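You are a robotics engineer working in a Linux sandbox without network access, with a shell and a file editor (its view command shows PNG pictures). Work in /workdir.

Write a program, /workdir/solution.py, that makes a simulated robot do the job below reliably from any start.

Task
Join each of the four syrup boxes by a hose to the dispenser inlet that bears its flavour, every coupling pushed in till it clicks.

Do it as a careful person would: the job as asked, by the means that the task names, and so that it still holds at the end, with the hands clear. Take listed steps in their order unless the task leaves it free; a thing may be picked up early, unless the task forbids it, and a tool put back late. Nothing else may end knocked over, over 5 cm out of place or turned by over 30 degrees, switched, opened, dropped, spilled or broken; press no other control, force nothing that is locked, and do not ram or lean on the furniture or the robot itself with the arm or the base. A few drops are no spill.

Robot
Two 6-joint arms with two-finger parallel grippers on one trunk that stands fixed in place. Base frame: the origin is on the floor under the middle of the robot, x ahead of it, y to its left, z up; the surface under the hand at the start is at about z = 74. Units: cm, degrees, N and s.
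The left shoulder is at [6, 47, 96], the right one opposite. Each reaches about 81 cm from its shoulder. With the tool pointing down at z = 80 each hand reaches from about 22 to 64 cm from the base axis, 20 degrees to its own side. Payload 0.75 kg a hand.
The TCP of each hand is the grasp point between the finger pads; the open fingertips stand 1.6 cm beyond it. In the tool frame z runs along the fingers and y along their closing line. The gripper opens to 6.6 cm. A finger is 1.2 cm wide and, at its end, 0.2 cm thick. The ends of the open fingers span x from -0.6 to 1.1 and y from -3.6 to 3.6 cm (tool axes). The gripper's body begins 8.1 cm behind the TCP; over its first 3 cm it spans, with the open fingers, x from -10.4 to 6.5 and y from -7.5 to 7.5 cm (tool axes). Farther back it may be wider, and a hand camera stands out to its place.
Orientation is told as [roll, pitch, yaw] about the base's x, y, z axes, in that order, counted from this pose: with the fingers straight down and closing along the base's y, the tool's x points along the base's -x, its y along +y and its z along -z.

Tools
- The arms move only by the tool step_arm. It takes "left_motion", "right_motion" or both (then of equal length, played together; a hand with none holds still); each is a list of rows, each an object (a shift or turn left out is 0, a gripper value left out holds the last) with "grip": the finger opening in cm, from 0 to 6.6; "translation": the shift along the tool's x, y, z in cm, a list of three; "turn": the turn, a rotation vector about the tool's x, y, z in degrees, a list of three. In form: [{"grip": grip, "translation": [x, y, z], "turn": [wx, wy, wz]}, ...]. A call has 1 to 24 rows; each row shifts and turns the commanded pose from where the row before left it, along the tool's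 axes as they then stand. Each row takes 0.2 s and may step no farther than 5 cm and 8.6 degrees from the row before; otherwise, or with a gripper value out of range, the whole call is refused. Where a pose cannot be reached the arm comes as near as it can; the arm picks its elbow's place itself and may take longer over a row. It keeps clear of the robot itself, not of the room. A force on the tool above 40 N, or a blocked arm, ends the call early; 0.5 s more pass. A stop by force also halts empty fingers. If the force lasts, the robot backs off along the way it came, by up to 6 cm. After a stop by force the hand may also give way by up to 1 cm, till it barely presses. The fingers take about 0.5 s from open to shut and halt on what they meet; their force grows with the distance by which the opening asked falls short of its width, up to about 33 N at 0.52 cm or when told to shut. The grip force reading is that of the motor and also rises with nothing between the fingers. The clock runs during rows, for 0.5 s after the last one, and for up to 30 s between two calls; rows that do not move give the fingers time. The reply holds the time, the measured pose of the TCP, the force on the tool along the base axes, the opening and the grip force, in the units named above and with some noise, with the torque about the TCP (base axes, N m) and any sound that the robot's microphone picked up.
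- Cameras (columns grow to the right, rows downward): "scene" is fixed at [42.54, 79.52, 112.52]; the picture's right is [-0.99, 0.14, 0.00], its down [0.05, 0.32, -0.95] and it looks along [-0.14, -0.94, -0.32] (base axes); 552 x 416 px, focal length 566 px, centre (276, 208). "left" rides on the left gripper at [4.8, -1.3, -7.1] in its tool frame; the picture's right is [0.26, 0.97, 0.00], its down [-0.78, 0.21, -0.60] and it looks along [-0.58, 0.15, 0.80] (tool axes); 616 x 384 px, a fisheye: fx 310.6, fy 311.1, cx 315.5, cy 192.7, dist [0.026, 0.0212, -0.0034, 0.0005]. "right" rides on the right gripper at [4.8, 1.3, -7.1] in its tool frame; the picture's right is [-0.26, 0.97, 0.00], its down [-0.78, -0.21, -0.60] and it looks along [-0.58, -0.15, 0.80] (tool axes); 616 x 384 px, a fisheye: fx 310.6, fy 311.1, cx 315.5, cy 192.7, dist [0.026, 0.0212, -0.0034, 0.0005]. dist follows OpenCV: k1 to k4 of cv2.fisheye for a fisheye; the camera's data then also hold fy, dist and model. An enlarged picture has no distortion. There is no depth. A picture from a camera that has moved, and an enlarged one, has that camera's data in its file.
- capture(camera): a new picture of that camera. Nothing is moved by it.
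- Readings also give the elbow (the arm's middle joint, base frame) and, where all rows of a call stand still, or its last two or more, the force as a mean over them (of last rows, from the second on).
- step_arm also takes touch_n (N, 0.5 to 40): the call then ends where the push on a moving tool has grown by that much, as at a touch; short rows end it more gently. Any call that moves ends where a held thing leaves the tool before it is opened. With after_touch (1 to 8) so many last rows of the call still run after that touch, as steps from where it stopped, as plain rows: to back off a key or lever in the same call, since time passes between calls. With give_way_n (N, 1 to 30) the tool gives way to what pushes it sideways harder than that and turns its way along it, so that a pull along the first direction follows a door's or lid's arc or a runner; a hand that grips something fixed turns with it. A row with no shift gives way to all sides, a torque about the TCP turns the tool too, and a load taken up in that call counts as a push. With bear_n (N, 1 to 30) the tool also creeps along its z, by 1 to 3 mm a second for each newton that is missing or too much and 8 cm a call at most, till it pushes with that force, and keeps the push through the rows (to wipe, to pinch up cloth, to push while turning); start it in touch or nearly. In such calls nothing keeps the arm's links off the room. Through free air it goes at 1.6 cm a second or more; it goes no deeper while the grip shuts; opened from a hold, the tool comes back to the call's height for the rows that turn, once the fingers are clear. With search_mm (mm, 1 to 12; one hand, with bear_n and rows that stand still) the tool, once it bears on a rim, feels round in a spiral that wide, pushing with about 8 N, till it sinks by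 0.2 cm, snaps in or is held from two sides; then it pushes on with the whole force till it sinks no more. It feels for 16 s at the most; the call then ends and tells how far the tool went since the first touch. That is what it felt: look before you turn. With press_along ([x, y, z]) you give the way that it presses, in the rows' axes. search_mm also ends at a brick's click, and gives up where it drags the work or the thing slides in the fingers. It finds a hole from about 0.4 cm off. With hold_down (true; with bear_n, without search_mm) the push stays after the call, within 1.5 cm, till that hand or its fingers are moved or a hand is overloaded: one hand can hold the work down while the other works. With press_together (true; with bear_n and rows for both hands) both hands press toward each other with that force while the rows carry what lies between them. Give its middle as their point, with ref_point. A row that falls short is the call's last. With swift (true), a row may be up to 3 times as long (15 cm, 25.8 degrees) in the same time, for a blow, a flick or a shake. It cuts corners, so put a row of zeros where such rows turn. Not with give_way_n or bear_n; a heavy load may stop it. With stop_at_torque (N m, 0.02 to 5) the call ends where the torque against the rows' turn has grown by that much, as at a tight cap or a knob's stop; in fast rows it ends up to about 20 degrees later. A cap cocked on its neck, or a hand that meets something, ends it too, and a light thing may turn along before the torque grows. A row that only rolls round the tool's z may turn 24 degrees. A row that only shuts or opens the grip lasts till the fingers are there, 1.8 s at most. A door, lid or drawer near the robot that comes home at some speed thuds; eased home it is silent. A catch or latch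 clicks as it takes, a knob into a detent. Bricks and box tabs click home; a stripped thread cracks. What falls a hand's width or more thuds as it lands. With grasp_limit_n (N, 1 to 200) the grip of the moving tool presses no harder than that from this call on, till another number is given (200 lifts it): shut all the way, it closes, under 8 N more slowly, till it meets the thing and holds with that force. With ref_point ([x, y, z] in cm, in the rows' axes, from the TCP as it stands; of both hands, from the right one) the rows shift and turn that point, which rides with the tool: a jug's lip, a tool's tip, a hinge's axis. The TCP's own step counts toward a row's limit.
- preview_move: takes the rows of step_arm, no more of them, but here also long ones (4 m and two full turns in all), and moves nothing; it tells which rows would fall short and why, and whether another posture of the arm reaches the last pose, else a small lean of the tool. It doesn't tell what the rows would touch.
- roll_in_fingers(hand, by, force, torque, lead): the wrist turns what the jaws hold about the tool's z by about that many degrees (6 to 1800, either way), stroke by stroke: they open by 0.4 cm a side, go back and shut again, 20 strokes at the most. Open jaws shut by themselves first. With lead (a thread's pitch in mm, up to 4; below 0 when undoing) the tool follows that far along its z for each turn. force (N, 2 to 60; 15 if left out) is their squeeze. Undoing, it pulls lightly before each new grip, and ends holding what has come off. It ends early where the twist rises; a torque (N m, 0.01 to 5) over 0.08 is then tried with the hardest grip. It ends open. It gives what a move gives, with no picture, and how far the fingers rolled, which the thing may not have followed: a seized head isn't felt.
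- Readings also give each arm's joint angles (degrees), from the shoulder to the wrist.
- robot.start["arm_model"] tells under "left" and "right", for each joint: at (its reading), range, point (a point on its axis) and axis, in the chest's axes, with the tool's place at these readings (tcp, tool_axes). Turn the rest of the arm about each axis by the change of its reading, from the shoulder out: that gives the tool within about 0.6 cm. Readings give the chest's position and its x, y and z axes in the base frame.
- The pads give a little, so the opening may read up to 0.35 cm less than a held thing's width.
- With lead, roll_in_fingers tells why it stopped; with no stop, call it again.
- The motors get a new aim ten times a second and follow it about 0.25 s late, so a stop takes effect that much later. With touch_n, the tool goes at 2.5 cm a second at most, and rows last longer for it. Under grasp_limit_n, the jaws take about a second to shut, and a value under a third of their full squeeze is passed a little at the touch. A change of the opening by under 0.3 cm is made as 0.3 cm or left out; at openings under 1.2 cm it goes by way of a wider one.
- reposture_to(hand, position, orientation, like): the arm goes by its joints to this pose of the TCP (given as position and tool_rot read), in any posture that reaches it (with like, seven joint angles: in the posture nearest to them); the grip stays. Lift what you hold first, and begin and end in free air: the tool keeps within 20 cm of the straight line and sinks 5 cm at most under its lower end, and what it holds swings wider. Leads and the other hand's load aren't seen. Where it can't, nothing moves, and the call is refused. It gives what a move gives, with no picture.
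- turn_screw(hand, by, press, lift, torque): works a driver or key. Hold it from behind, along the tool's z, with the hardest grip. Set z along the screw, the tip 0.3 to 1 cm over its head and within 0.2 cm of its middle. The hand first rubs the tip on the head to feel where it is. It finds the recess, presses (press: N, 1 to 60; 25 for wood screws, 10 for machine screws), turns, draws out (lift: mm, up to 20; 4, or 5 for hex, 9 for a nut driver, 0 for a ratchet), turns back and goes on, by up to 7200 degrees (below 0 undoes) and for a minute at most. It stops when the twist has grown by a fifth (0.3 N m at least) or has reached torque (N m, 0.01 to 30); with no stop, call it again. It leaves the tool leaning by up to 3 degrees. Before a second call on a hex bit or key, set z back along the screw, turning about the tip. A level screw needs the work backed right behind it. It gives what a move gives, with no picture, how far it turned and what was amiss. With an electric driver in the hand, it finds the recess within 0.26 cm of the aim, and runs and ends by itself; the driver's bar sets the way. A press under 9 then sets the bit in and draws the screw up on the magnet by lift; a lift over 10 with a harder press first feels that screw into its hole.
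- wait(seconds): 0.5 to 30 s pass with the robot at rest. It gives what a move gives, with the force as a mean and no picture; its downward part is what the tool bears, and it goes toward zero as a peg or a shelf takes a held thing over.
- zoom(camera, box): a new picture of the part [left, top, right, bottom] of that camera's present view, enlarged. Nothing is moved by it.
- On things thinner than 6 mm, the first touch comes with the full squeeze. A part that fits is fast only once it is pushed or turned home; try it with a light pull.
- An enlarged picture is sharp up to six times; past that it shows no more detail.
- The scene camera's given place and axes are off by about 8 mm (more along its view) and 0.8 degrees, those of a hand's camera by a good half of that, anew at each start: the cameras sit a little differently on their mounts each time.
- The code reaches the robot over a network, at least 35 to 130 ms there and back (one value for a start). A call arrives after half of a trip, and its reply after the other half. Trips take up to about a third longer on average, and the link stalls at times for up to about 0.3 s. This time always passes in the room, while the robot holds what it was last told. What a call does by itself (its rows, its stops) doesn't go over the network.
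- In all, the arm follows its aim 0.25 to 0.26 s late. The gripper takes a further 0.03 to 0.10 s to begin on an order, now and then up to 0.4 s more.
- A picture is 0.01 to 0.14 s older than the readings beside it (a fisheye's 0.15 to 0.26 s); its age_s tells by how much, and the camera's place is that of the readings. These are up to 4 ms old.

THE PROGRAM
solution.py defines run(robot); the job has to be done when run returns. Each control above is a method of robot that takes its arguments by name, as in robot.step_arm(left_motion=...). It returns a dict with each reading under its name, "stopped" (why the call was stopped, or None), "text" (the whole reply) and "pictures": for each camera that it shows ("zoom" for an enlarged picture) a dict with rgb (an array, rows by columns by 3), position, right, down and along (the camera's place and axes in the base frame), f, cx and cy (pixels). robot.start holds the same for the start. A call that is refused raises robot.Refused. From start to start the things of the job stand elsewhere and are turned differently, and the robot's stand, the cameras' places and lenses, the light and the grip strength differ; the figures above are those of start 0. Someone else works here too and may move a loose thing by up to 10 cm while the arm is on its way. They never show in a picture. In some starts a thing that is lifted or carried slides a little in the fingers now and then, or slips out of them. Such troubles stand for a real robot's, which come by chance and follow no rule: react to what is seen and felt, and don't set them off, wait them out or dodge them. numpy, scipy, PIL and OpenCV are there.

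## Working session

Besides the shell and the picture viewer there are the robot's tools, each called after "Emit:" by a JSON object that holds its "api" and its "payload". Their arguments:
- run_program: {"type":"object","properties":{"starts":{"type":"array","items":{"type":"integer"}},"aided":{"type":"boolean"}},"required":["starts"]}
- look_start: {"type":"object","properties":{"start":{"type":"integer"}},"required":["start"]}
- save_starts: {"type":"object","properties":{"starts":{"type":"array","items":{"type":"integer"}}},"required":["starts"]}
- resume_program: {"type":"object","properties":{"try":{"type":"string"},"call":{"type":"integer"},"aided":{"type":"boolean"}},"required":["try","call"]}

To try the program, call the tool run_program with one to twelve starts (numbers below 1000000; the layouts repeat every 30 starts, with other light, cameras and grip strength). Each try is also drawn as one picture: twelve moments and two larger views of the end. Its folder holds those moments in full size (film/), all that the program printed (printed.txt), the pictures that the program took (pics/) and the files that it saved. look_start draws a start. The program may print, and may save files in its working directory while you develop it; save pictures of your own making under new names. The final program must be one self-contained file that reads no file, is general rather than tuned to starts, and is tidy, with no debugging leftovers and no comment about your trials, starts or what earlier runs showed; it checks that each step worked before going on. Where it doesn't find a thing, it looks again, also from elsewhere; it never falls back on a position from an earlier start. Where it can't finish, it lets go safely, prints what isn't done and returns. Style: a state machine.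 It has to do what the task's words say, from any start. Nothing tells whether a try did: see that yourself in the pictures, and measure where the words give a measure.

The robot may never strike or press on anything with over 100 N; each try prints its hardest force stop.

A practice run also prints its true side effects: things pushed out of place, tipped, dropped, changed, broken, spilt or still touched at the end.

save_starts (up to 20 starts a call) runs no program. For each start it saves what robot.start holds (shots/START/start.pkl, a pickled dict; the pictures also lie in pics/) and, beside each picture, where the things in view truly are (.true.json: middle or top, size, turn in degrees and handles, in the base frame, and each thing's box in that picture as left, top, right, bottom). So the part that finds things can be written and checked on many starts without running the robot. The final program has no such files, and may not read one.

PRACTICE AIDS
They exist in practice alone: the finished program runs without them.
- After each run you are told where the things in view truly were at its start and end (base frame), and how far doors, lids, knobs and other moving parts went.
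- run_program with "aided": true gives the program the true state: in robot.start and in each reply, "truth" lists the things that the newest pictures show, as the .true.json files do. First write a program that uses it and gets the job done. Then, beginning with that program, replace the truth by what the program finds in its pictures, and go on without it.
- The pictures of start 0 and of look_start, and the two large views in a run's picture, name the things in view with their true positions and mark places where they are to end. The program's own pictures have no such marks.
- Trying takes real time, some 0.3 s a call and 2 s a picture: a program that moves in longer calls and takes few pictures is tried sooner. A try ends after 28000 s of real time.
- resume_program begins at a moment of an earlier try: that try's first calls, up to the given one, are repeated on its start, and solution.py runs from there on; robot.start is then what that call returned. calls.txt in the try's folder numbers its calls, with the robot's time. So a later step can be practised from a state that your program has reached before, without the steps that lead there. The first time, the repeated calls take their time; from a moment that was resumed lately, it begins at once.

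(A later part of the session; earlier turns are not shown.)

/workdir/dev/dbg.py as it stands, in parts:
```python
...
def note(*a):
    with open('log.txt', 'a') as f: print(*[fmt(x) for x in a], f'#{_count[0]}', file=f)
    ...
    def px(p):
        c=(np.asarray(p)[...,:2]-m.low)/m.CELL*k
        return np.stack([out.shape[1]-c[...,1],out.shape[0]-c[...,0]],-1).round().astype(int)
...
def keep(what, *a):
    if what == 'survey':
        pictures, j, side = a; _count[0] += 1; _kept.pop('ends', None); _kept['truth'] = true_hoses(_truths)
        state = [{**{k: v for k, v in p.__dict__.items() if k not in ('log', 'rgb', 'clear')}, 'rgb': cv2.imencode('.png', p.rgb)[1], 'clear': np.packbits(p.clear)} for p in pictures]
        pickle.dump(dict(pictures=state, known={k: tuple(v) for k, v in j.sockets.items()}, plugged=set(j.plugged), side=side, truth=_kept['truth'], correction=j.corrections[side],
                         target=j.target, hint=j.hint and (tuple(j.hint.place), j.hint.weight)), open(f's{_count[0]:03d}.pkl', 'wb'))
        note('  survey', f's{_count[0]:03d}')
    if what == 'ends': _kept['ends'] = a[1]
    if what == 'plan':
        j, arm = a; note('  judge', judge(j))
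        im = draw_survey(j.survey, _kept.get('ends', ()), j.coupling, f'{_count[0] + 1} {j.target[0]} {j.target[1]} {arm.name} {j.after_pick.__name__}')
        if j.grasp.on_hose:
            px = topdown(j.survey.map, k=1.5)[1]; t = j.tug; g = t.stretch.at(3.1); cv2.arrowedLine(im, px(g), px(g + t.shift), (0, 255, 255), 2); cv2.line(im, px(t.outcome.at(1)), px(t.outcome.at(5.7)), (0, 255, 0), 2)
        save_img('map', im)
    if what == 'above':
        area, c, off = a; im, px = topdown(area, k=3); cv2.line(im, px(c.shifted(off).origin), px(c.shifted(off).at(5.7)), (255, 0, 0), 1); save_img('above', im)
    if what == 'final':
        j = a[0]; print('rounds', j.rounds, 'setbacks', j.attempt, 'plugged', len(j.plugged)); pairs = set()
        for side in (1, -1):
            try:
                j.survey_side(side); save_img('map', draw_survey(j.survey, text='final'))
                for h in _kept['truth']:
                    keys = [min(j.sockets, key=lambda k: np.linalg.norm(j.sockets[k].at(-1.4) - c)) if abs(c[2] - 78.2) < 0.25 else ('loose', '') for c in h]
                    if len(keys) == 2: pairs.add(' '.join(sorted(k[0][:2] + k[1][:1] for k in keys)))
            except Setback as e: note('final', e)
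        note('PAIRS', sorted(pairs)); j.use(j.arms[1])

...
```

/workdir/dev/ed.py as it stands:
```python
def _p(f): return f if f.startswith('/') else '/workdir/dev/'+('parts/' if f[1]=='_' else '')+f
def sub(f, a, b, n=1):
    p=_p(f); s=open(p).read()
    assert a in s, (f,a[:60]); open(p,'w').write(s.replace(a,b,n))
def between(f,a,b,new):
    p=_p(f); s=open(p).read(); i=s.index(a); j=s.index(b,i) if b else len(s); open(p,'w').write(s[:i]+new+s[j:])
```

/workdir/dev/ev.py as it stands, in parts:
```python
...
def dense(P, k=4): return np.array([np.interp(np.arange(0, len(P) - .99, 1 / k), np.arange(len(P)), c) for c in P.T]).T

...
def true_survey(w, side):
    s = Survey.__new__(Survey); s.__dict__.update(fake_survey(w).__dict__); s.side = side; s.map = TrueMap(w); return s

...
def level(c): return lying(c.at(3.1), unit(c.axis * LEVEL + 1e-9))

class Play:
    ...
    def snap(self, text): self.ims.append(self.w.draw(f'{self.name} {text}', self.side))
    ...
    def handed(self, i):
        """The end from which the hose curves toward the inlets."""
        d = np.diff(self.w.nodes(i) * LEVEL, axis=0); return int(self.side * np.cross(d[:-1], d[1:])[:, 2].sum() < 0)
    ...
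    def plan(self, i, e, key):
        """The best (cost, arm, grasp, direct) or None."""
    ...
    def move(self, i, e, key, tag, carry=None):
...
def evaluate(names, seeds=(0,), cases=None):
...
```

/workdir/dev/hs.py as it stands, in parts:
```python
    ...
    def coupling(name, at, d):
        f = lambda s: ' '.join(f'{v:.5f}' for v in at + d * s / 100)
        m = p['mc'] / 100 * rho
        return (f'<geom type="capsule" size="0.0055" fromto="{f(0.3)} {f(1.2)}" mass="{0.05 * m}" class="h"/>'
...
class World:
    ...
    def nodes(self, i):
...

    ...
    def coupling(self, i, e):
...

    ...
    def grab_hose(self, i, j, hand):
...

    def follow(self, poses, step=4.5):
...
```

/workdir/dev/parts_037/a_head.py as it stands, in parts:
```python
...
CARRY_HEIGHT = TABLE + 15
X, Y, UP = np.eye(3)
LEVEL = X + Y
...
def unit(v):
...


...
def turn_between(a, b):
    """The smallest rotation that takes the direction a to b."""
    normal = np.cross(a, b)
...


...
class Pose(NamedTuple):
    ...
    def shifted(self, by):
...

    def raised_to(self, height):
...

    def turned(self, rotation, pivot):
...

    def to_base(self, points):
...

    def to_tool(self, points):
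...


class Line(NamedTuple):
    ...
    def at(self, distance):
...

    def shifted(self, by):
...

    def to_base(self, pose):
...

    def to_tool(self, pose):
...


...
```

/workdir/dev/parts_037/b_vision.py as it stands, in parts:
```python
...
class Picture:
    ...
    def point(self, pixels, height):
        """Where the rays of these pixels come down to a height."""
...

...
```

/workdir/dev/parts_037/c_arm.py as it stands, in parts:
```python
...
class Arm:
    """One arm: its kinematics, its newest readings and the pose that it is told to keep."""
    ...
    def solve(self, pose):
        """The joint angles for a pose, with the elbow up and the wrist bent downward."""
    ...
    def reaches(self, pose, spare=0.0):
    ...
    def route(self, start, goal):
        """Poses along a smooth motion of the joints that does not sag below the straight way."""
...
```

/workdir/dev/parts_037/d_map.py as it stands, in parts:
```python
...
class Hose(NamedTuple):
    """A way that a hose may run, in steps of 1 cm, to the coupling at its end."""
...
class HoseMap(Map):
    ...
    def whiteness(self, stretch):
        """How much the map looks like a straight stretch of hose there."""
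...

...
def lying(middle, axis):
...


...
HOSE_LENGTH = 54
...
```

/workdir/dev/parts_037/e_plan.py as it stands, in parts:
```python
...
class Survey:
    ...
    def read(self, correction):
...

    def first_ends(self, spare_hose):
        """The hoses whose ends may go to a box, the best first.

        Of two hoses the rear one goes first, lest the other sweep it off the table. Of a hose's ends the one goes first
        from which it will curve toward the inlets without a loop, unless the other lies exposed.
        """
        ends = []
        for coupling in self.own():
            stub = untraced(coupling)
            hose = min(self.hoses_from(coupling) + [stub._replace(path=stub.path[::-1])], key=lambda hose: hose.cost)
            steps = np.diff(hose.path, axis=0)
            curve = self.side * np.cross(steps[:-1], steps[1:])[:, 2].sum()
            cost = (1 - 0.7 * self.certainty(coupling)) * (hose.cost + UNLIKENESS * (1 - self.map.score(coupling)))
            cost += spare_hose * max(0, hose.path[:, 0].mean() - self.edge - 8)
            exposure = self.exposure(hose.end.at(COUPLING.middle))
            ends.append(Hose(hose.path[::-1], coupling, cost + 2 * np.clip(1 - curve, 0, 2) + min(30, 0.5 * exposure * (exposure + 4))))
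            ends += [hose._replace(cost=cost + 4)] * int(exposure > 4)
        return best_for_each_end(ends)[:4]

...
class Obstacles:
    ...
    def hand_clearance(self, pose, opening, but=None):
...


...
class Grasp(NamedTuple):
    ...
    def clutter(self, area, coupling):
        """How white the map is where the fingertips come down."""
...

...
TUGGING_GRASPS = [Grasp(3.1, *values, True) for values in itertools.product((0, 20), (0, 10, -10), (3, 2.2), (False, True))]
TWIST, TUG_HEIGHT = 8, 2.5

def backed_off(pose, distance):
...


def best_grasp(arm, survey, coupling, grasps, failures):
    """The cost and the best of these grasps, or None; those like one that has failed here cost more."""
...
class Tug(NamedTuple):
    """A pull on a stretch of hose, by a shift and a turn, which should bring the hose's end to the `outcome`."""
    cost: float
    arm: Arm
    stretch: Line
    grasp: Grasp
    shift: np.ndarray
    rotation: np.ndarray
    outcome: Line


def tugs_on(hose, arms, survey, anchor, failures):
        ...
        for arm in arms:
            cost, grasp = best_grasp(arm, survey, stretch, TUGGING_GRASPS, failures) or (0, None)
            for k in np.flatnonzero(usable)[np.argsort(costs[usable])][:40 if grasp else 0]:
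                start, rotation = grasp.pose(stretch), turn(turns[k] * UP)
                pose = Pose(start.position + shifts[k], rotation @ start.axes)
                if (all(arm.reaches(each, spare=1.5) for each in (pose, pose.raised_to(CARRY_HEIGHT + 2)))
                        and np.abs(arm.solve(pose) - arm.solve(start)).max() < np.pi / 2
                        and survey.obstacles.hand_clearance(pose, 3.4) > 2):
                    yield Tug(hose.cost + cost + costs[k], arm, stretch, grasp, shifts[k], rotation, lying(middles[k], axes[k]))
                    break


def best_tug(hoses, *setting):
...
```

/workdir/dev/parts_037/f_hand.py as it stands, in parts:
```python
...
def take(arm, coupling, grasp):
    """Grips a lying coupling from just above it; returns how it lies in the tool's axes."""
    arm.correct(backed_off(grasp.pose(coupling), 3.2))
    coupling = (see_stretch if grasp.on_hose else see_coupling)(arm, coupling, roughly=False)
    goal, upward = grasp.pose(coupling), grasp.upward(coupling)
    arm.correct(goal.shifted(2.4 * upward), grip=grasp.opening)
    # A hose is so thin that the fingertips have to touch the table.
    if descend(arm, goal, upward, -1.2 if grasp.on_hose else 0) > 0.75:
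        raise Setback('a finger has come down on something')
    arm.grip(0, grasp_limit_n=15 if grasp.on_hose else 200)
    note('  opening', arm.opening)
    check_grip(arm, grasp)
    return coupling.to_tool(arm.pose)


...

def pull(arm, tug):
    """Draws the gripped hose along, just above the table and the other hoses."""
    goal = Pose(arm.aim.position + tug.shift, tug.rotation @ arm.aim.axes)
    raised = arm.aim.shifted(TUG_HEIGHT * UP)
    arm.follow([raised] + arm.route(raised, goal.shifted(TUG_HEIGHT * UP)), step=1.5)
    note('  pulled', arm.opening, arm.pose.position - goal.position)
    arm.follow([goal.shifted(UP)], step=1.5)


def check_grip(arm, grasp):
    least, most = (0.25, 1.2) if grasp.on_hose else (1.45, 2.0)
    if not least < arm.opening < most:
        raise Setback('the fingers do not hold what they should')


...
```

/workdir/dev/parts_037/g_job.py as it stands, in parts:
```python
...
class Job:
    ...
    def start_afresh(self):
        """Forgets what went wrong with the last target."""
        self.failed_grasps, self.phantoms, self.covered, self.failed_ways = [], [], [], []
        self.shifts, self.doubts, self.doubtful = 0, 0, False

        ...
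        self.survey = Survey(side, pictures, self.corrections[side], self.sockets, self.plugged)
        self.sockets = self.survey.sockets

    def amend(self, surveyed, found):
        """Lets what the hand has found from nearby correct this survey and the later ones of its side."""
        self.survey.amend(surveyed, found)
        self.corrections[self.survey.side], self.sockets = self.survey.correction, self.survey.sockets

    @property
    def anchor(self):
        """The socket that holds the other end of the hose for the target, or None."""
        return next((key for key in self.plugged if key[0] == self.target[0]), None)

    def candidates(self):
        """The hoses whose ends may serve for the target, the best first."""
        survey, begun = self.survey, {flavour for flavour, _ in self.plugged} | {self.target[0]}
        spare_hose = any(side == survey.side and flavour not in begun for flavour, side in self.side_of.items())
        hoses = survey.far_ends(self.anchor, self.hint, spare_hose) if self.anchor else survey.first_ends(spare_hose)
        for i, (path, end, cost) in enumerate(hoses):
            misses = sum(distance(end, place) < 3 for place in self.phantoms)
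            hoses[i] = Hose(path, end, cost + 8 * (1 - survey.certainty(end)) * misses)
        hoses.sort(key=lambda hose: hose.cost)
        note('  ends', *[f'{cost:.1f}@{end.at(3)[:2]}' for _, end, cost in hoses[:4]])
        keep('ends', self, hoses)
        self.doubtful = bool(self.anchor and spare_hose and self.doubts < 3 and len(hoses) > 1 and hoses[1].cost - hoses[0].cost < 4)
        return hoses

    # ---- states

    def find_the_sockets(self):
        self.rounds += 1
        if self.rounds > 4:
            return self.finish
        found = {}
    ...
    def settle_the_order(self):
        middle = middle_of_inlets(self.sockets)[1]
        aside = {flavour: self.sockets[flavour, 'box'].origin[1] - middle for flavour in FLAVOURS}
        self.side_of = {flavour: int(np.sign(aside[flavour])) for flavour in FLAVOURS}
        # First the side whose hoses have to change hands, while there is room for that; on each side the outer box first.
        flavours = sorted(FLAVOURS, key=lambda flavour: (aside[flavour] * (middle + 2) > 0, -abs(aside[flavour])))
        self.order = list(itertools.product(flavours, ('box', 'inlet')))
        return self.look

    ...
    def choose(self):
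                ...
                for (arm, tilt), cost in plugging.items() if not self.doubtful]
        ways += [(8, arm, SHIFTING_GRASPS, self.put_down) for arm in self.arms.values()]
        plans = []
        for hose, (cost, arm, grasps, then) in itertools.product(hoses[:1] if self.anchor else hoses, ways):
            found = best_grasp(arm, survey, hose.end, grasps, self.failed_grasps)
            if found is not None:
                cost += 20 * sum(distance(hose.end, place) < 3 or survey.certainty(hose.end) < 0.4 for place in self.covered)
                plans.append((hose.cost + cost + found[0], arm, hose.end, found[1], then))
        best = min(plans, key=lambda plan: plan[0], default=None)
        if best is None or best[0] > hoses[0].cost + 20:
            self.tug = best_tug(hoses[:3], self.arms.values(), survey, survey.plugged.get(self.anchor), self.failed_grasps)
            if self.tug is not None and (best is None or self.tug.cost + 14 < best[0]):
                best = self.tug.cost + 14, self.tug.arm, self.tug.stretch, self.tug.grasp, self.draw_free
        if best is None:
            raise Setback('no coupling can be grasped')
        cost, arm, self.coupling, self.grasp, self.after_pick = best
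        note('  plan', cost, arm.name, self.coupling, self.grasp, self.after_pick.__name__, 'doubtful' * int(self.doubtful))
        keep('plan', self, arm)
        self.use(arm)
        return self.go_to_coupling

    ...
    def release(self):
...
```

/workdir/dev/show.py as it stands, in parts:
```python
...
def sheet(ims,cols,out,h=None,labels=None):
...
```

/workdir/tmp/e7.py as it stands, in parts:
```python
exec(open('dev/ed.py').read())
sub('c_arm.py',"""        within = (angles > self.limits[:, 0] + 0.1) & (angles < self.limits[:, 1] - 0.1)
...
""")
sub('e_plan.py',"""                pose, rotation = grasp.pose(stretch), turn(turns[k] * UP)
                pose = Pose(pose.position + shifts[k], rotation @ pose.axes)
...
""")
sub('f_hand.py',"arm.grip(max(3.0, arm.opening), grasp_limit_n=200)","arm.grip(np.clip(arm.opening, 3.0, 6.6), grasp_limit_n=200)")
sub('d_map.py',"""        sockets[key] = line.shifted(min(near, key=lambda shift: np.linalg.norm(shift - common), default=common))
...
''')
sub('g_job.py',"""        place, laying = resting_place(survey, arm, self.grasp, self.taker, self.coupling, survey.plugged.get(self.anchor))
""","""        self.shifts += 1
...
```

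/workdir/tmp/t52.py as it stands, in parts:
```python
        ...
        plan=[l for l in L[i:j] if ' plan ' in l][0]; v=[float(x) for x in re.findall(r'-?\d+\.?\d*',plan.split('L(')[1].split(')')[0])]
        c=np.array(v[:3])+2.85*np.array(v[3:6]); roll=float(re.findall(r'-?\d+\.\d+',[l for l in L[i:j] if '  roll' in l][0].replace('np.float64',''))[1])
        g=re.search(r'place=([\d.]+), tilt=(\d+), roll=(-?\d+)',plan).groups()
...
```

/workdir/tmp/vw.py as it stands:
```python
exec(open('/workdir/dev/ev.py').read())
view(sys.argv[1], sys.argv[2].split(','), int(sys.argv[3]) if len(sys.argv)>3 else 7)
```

```bash
cd /workdir; cp -r dev/parts dev/parts_038; python3 - <<'EOF'
exec(open('dev/ed.py').read())
sub('e_plan.py','''    """A pull on a stretch of hose, by a shift and a turn, which should bring the hose's end to the `outcome`."""
    cost: float
    arm: Arm
    stretch: Line
    grasp: Grasp
    shift: np.ndarray
    rotation: np.ndarray
    outcome: Line
''','''    """A pull on a stretch of hose along a `way` of poses, which should bring the hose's end to the `outcome`."""
    cost: float
    arm: Arm
    stretch: Line
    grasp: Grasp
    way: list
    outcome: Line
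''')
sub('e_plan.py','''                    yield Tug(hose.cost + cost + costs[k], arm, stretch, grasp, shifts[k], rotation, lying(middles[k], axes[k]))
                    break

''','''                    way = [pose.shifted(TUG_HEIGHT * UP), pose.shifted(UP)]
                    yield Tug(hose.cost + cost + costs[k], arm, stretch, grasp, way, lying(middles[k], axes[k]))
                    break


def drags_on(hose, arm, survey, failures):
    """Yields ways to drag a loose hose out past the plugged ones, bend first, so that it lies as a U with its ends inward."""
    path, inward = hose.path * LEVEL, -survey.side * Y
    apex = np.linalg.norm(path - (path[0] + path[-1]) / 2, axis=1).argmax()
    rotation = turn_between(unit(path.mean(0) - path[apex]), inward)
    goal = np.array([max(survey.edge + 9, Arm.TRUNK_FRONT + 14), survey.outermost_plug()[1], 0]) - DRAG_OUT * inward
    for i, backward in itertools.product(range(3, len(path) - 3, 2), (False, True)):
        stretch = lying(path[i], unit(path[i - 2] - path[i + 2]))
        if path[i, 0] < survey.edge + 1 or survey.map.whiteness(stretch) < 0.45:
            continue
        grasps = [grasp for grasp in TUGGING_GRASPS if grasp.backward == backward]
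        cost, grasp = best_grasp(arm, survey, stretch, grasps, failures) or (0, None)
        for ahead in range(0, 12 if grasp else 0, 3):
            start, shift = grasp.pose(stretch), goal + ahead * X - path[apex]
            end = start.turned(rotation, path[apex]).shifted(shift)
            way = [end.shifted(12 * inward + DRAG_HEIGHT * UP), end.shifted(-3 * inward + DRAG_HEIGHT * UP), end.shifted(UP)]
            if (all(arm.reaches(pose, spare=1) for pose in way + [backed_off(end, 5).raised_to(CARRY_HEIGHT + 2)])
                    and np.abs(arm.solve(way[0]) - arm.solve(start)).max() < 2.4
                    and min(survey.obstacles.hand_clearance(pose, 1) for pose in arm.route(start, way[0])) > 0.4):
                cost += 0.25 * abs(i - apex) + 0.5 * ahead + 0.5 * max(0, survey.amid_the_plugged(path[i]))
                outcome = hose.end.to_tool(start).to_base(end)
                yield Tug(cost, arm, stretch, grasp, way, outcome)
                break

''')
sub('e_plan.py','TWIST, TUG_HEIGHT = 8, 2.5','TWIST, TUG_HEIGHT, DRAG_HEIGHT, DRAG_OUT = 8, 2.5, 6, 37')
sub('e_plan.py','''    def first_ends(self, spare_hose):''','''    def outermost_plug(self):
        return max((self.sockets[key].origin for key in self.keys), key=lambda point: self.side * point[1])

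    def amid_the_plugged(self, points):
        """How far points lie inward of where the plugged hoses may run: back from the outermost plug and a little inward."""
        ahead, aside, _ = np.transpose(points - self.outermost_plug())
        return 3 + 0.2 * ahead - self.side * aside

    def first_ends(self, spare_hose):''')
between('f_hand.py','def pull(arm, tug):','def check_grip','''def pull(arm, tug):
    """Draws the gripped hose along, just above the table and the other hoses."""
    offset, poses = arm.aim.position - tug.grasp.pose(tug.stretch).position, [arm.aim.shifted(TUG_HEIGHT * UP)]
    for pose in tug.way:
        poses += arm.route(poses[-1], pose.shifted(offset))
    arm.follow(poses, step=2)
    note('  pulled', arm.opening, arm.pose.position - poses[-1].position)


''')
sub('f_hand.py','grasp_limit_n=15 if','grasp_limit_n=8 if')
sub('g_job.py','on each side the outer box first.','on each side the inner box first.')
sub('g_job.py','(middle + 2) > 0, -abs(aside[flavour])))','(middle + 2) > 0, abs(aside[flavour])))')
sub('g_job.py','self.shifts, self.doubts, self.doubtful = 0, 0, False','self.shifts, self.drags, self.doubts, self.doubtful = 0, 0, 0, False')
sub('g_job.py','''    def candidates(self):
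        """The hoses whose ends may serve for the target, the best first."""
        survey, begun = self.survey, {flavour for flavour, _ in self.plugged} | {self.target[0]}
        spare_hose = any(side == survey.side and flavour not in begun for flavour, side in self.side_of.items())
''','''    @property
    def spare_hose(self):
        """Whether a loose hose lies on the target's side besides the one for the target."""
        begun = {flavour for flavour, _ in self.plugged} | {self.target[0]}
        return any(side == self.survey.side and flavour not in begun for flavour, side in self.side_of.items())

    def best_drag(self, hoses):
        """How to drag the last hose of a side out from under the plugged one; None if that is not needed or possible."""
        traced = [hose for hose in hoses if len(hose.path) > 0.7 * HOSE_LENGTH]
        if self.anchor or self.spare_hose or self.drags >= 3 or not traced or self.survey.amid_the_plugged(traced[0].path).max() < 0:
            return None
        drags = drags_on(traced[0], self.arms[self.survey.side], self.survey, self.failed_grasps)
        return min(drags, key=lambda drag: drag.cost, default=None)

    def candidates(self):
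        """The hoses whose ends may serve for the target, the best first."""
        survey, spare_hose = self.survey, self.spare_hose
''')
sub('g_job.py','''        best = min(plans, key=lambda plan: plan[0], default=None)
        if best is None or''','''        best = min(plans, key=lambda plan: plan[0], default=None)
        self.tug = self.best_drag(hoses)
        if self.tug is not None:
            self.drags += 1
            best = self.tug.cost, self.tug.arm, self.tug.stretch, self.tug.grasp, self.draw_free
        elif best is None or''')
sub('dbg.py',"cv2.arrowedLine(im, px(g), px(g + t.shift), (0, 255, 255), 2)","cv2.polylines(im, [px([g] + [p.position for p in t.way])], False, (0, 255, 255), 2)")
EOF
cat > tmp/s9.py <<'EOF'
exec(open('/workdir/tmp/s4.py').read().rsplit("if __name__",1)[0])
def drag(p,i):
    w=p.w; s=true_survey(w,p.side); s.keys=set(w.plugged); P=w.nodes(i); path=dense(P,3); arm=p.user=p.arm
    if s.amid_the_plugged(path).max()<0: return False
    t=min(drags_on(Hose(path,level(w.coupling(i,1)),0),arm,s,[]),key=lambda t:t.cost,default=None)
    if t is None: p.events.append('d:nograsp'); p.snap('nograsp'); return False
    j=int(np.linalg.norm(((P[1:]+P[:-1])/2-t.stretch.at(3.1))[:,:2],axis=1).argmin())
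    if t.grasp.clutter(s.map,t.stretch)>0.6: p.events.append('d:crowded')
    h=t.grasp.pose(t.stretch); w.grab_hose(i,j,h); w.pull=0; poses=[h.shifted(TUG_HEIGHT*UP)]
    for q in t.way: poses+=arm.route(poses[-1],q)
    w.follow(poses,2); w.release()
    if w.pull>4: p.events.append('d:pull')
    w.pull=0; p.snap(f'drawn {j}'); return True
def full(p):
    e=p.handed(0); p.move(0,e,(p.inner,'box'),'1b'); p.move(0,1-e,(p.inner,'inlet'),'1i')
    if drag(p,1) and drag(p,1): p.events.append('twice')
    e=p.handed(1); p.move(1,e,(p.outer,'box'),'2b'); p.move(1,1-e,(p.outer,'inlet'),'2i')
if __name__=='__main__': evaluate(['full'],seeds=(1,2))
EOF
dev/build.sh dev/dbg.py; export OMP_NUM_THREADS=1 OPENBLAS_NUM_THREADS=1; time timeout 575 python3 tmp/s9.py 2>&1 | tail -30
```

```text
full apart 10/82 troubled {'1b:fell': 2, '1i:pull': 3, '2b:covered': 1, '2b:crowded': 1, '2i:covered': 4, '2i:pull': 1, 'shift1': 62, 'shift2': 18} 
      2L1! 2L2! 4R2 10L1! 10L2! 12L2 13L2 19R1! 26L2 27R1
full crossed 15/38 troubled {'1i:fell': 2, '1i:pull': 2, '2b:covered': 2, '2b:crowded': 5, '2b:fell': 1, '2b:pull': 1, '2i:covered': 3, '2i:nograsp': 1, '2i:pull': 1, 'd:nograsp': 1, 'shift1': 20, 'shift2': 2, 'twice': 5} 
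      3L1! 3L2! 3R1 4L2 9R1 9R2! 10R1! 10R2! 13R2! 14L1 14L2! 19L2 20L1 23R1 23R2
   440 s
real	7m20.156s
user	14m26.713s
sys	0m0.175s
```

```bash
cd /workdir; python3 tmp/vw.py full 3L1,3L2,9R2,10R1,10R2,13R2,14L2,10L1,19R1,4L2 8
```

```text
(no output)
```

View /workdir/tmp/v.png

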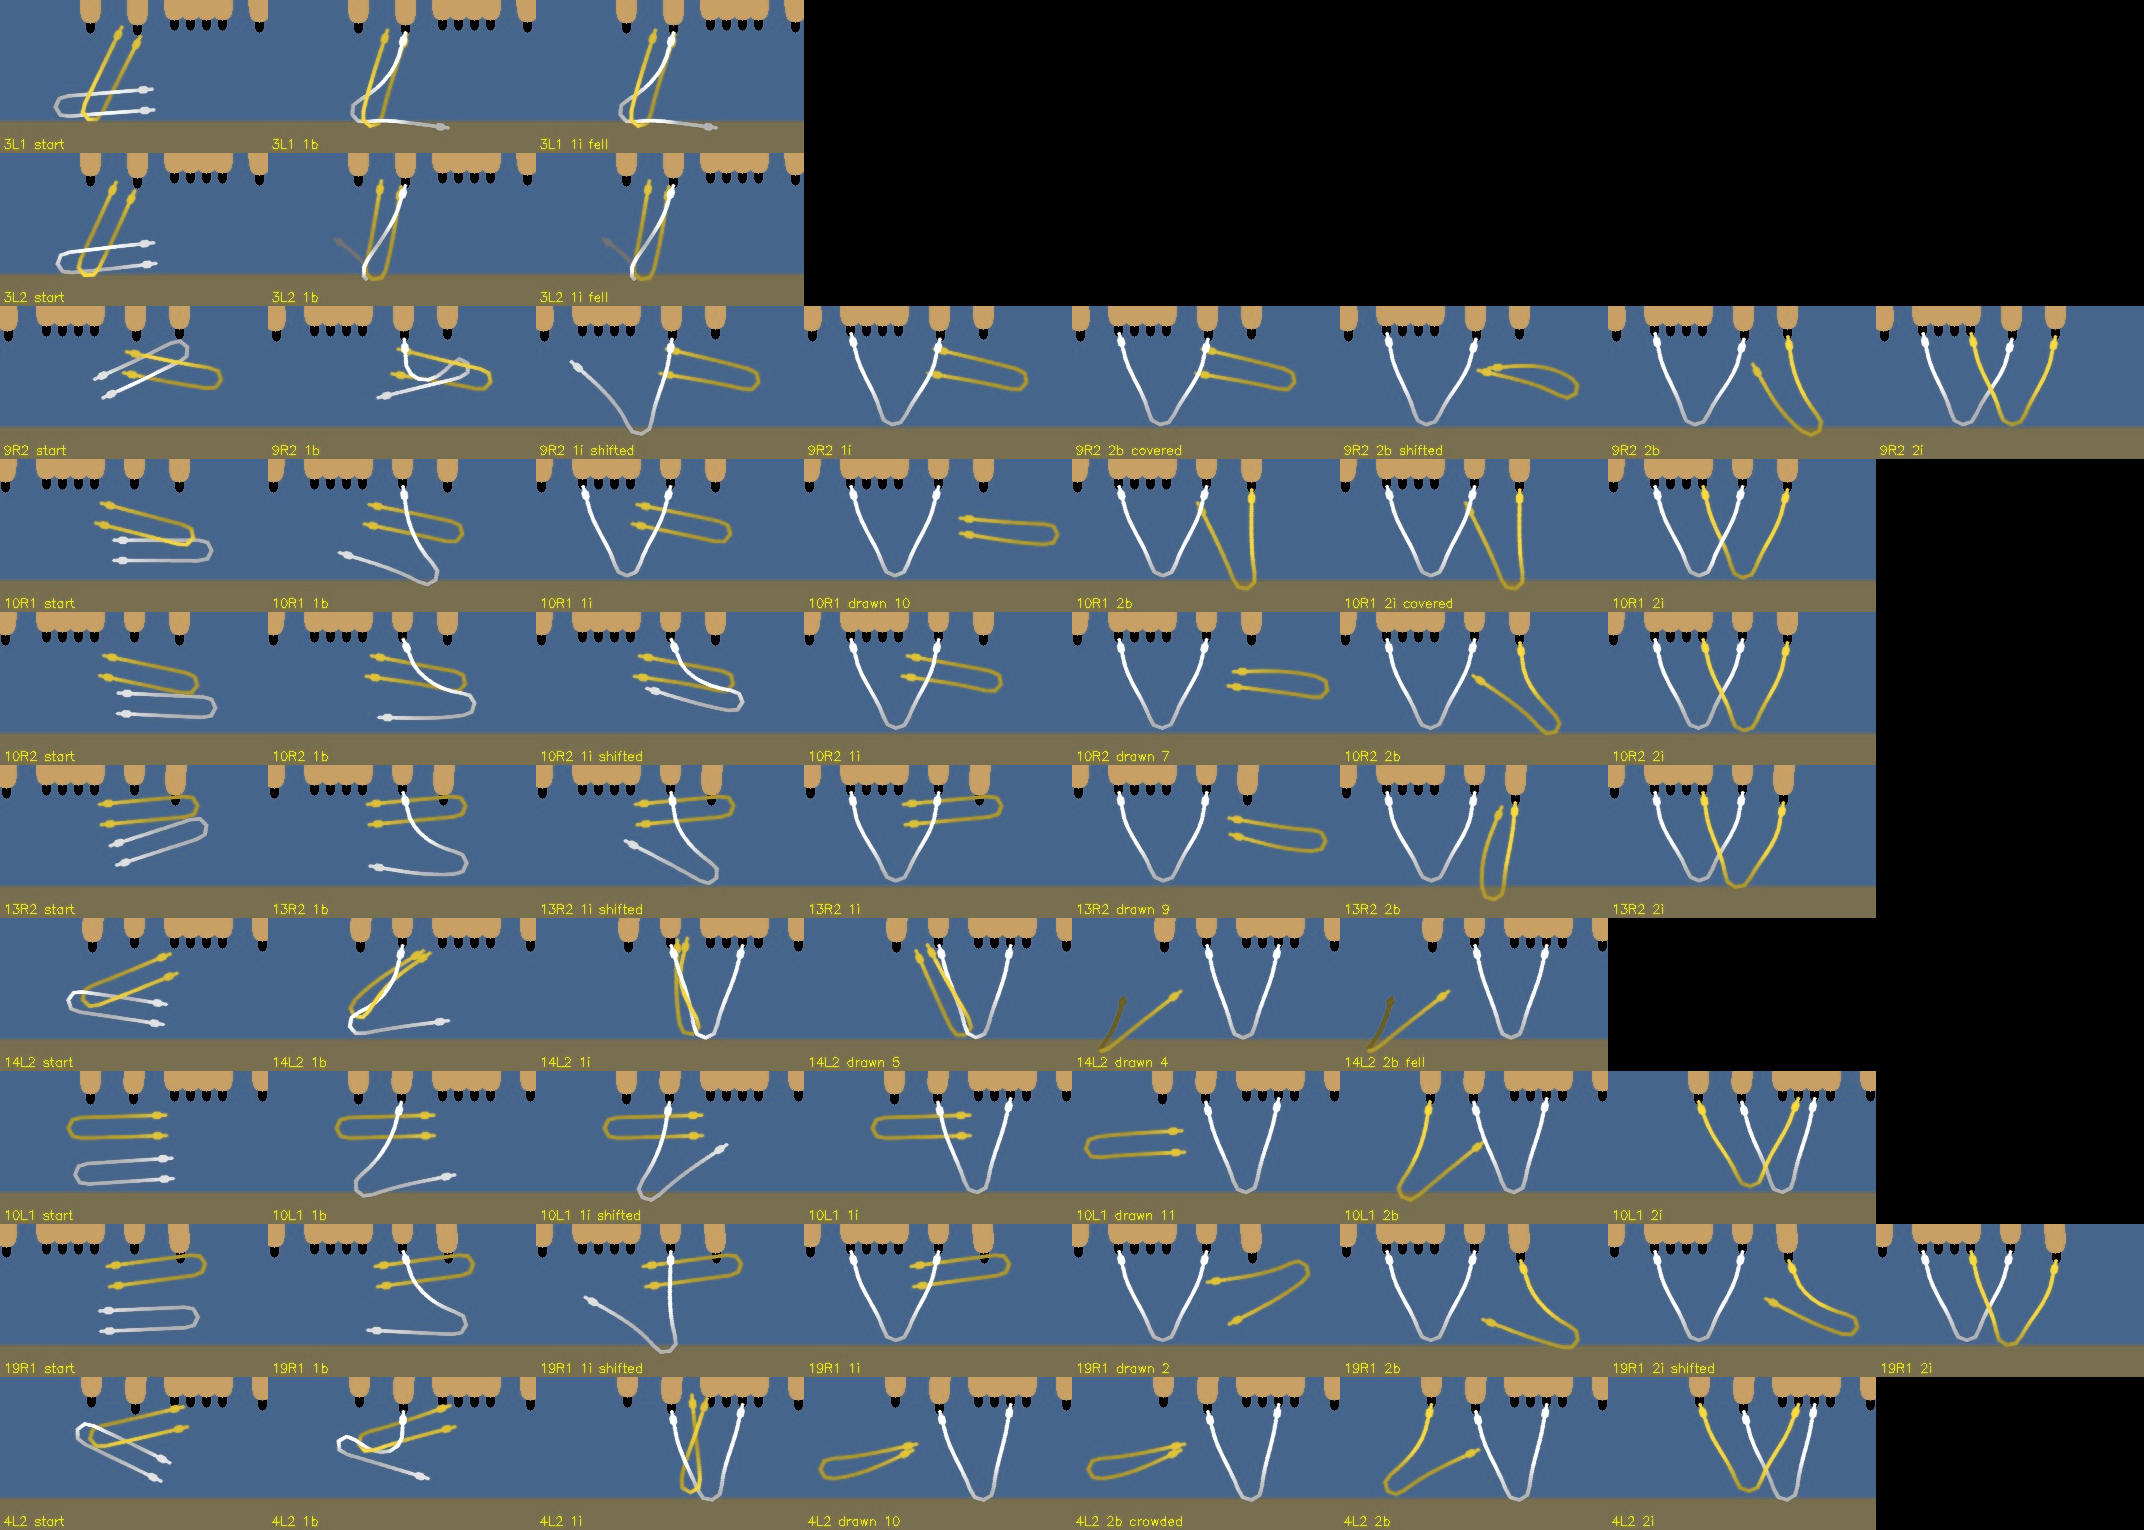

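```bash
cd /workdir; cat > tmp/s10.py <<'EOF'
exec(open('/workdir/tmp/s9.py').read().rsplit("if __name__",1)[0])
def unhook(p,i,out=20,low=5,top=105,reach=12,bend=48,ahead=5,film=False):
    w=p.w; s=true_survey(w,p.side); P=w.nodes(i); path=dense(P,3)*LEVEL; arm=p.user=p.arm; inward=-p.side*Y
    apex=np.linalg.norm(path-(path[0]+path[-1])/2,axis=1).argmax(); u=unit(path.mean(0)-path[apex]); R=turn_between(u,inward)
    goal=np.array([max(s.edge+9,Arm.TRUNK_FRONT+14),w.yd+p.side*bend,0]); opts=[]
    for k,backward in itertools.product(range(3,len(path)-3,2),(False,True)):
        stretch=lying(path[k],unit(path[k-2]-path[k+2]))
        if path[k,0]<s.edge+1 or abs(k-apex)>16: continue
        cost,g=best_grasp(arm,s,stretch,[g for g in TUGGING_GRASPS if g.backward==backward],[]) or (0,None)
        for fw in range(0,12 if g else 0,3):
            start=g.pose(stretch); end=start.turned(R,path[apex]).shifted(goal+fw*X-path[apex])
            far=end.shifted(out*-inward+(path[apex]-goal)[1]*Y+0.5*(path[apex]-goal)[0]*X+low*UP)
            way=[far,far.raised_to(top),end.shifted(reach*inward+ahead*X).raised_to(top),end.shifted(reach*0.6*inward+ahead*0.5*X+9*UP),end.shifted(3*UP),end.shifted(UP)]
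            if all(arm.reaches(q,1) for q in way) and np.abs(arm.solve(way[0])-arm.solve(start)).max()<2.4 and min(s.obstacles.hand_clearance(q,1) for q in arm.route(start,way[0]))>0.4:
                opts.append((cost+0.4*abs(k-apex)+0.5*fw,k,g,stretch,way)); break
    if not opts: p.events.append('u:nograsp'); p.snap('nograsp'); return
    c,k,g,stretch,way=min(opts,key=lambda o:o[0]); j=min(k//3,N-1); h=g.pose(stretch); w.grab_hose(i,j,h); w.pull=0
    if g.clutter(s.map,stretch)>0.6: p.events.append('u:crowded')
    w.follow([h.shifted(TUG_HEIGHT*UP)],2)
    for n,q in enumerate(way):
        w.follow(arm.route(w.hand,q),2.5)
        if film and n in (0,2): p.snap(f'{k-apex}')
    w.release(); w.pull=0; p.snap('unhooked')
def touching(w): return cdist(dense(w.nodes(0))[:,:2],dense(w.nodes(1))[:,:2]).min()<1.2
def job(a):
    st,side,seed,kw=a; p=Play(st,side,seed); o=p.w.nodes(1).copy(); unhook(p,0,film=True,**kw); return p.name,np.linalg.norm(p.w.nodes(1)-o,axis=1).max().round(),p.events,p.ims
if __name__=='__main__':
    with Pool(2) as pool: R=pool.map(job,[(st,s,seed,{}) for st,s in sorted(CROSS) for seed in (1,2)],1)
    print([r[:3] for r in R]); sheet([i for r in R for i in (r[3]+[0*r[3][0]]*3)[:4]],12,'/workdir/tmp/v.png',100)
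EOF
export OMP_NUM_THREADS=1 OPENBLAS_NUM_THREADS=1; time timeout 575 python3 tmp/s10.py 2>&1 | sed 's/np.float64//g' | tail -30
```

```text
[('1R1', (2.0), []), ('1R2', (6.0), []), ('3R1', (8.0), []), ('3R2', (11.0), []), ('3L1', (19.0), []), ('3L2', (13.0), []), ('4L1', (10.0), []), ('4L2', (6.0), []), ('6R1', (13.0), []), ('6R2', (14.0), []), ('9R1', (40.0), []), ('9R2', (42.0), []), ('10R1', (11.0), []), ('10R2', (0.0), []), ('12R1', (3.0), []), ('12R2', (1.0), []), ('13R1', (0.0), []), ('13R2', (0.0), []), ('14R1', (0.0), []), ('14R2', (0.0), []), ('14L1', (26.0), []), ('14L2', (8.0), []), ('16R1', (0.0), []), ('16R2', (1.0), []), ('16L1', (0.0), []), ('16L2', (31.0), []), ('19L1', (0.0), []), ('19L2', (1.0), []), ('20L1', (34.0), []), ('20L2', (9.0), []), ('21R1', (0.0), []), ('21R2', (14.0), []), ('22R1', (16.0), []), ('22R2', (12.0), []), ('23R1', (3.0), []), ('23R2', (7.0), []), ('27L1', (1.0), []), ('27L2', (0.0), [])]
real	0m49.292s
user	1m37.125s
sys	0m0.190s
```

View /workdir/tmp/v.png

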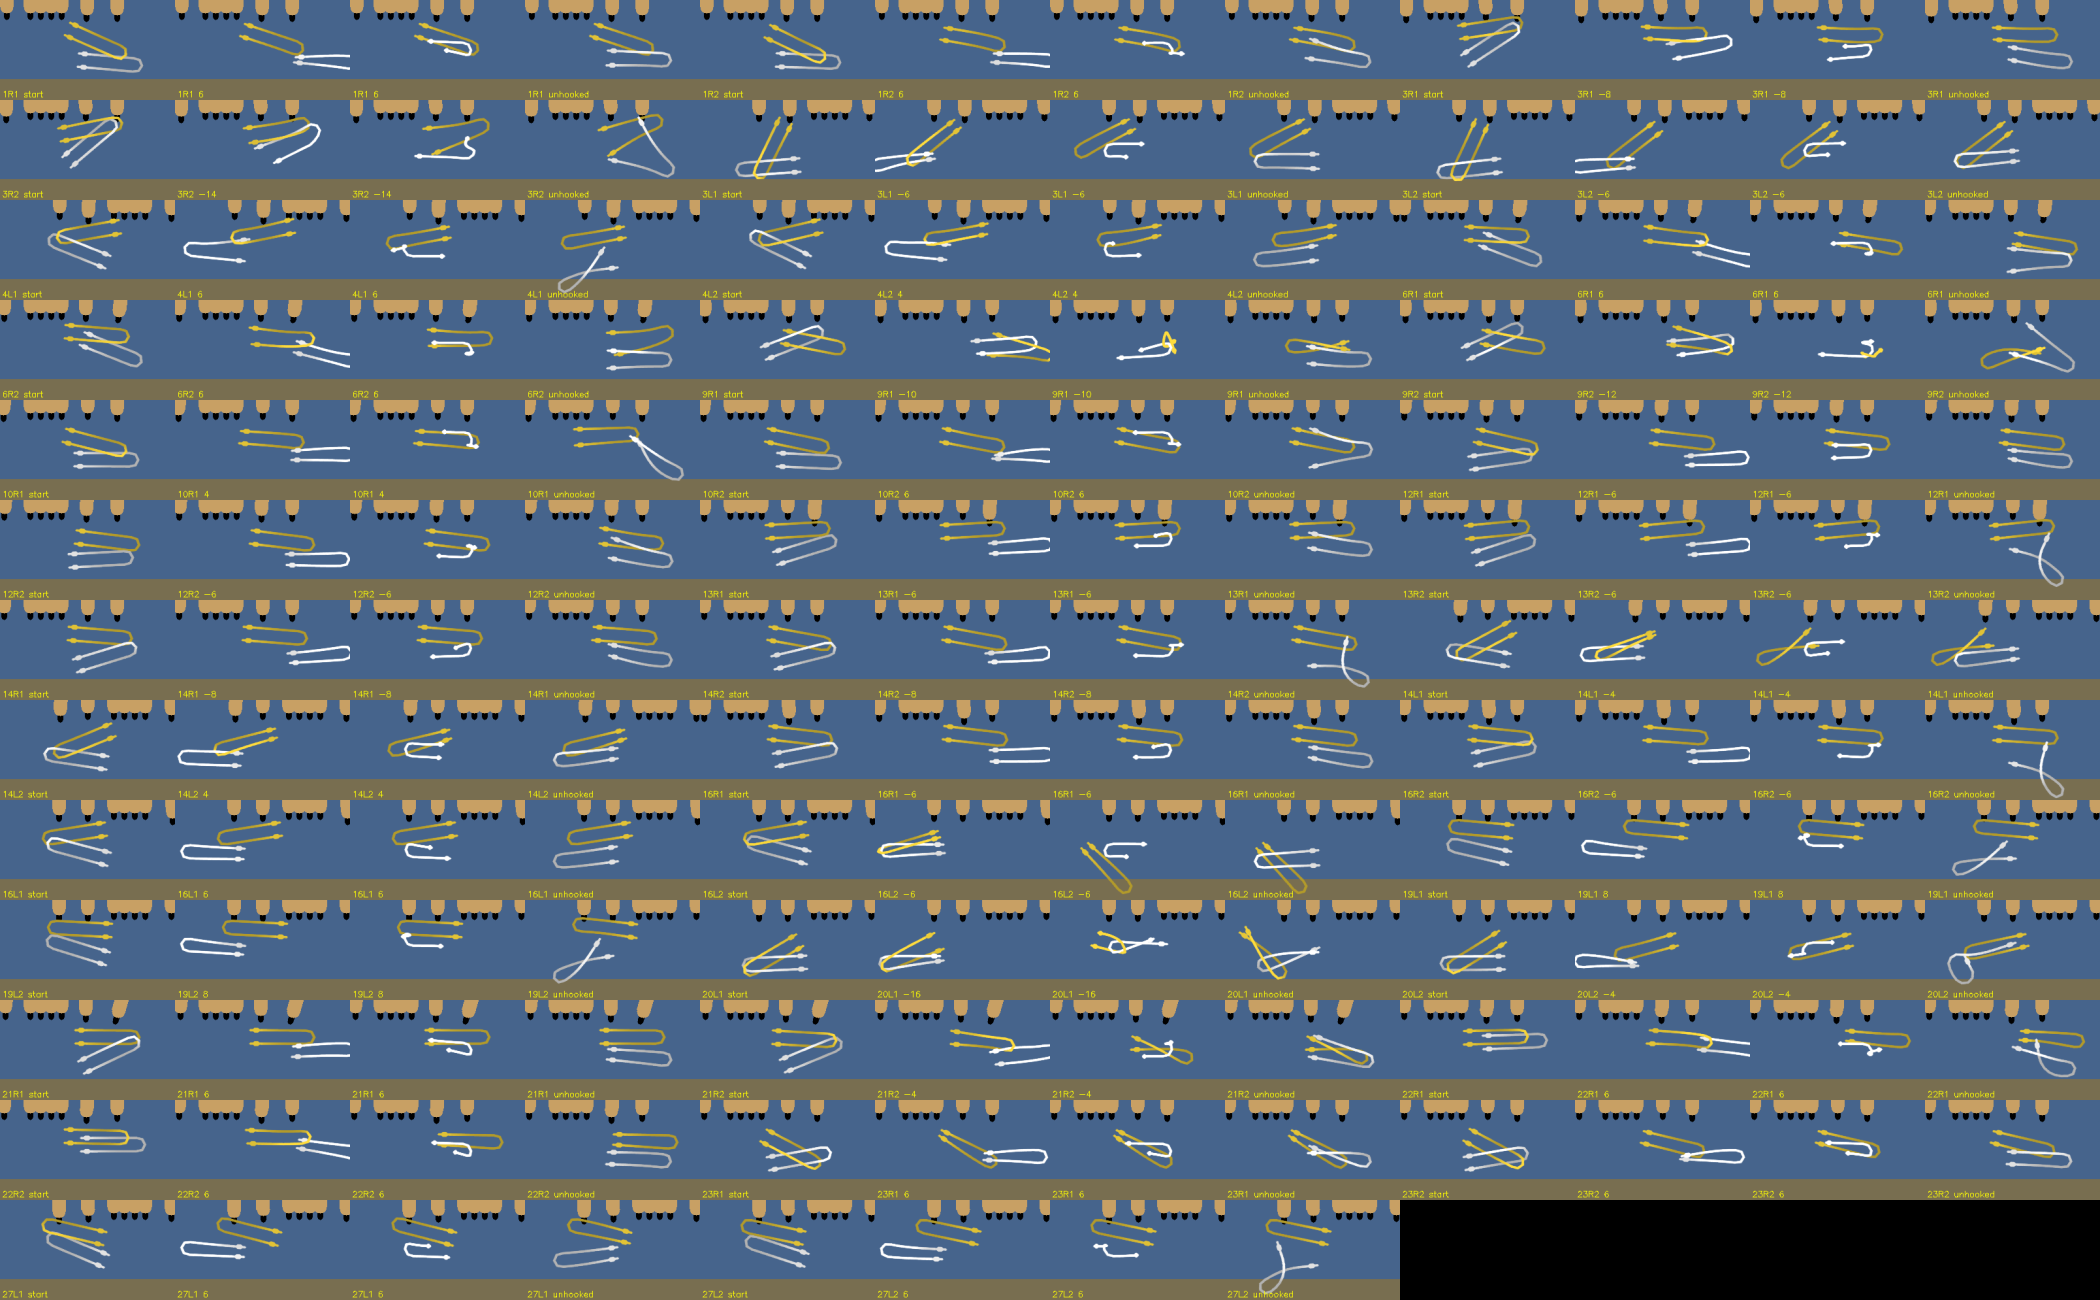

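```bash
cd /workdir; python3 - <<'EOF'
exec(open('dev/ed.py').read())
sub('g_job.py','self.survey.amid_the_plugged(traced[0].path).max() < 0:','self.survey.amid_the_plugged(traced[0].path).max() < -6:')
EOF
dev/build.sh dev/dbg.py; python3 -c "import ast;ast.parse(open('solution.py').read())"
```

```text
(no output)
```

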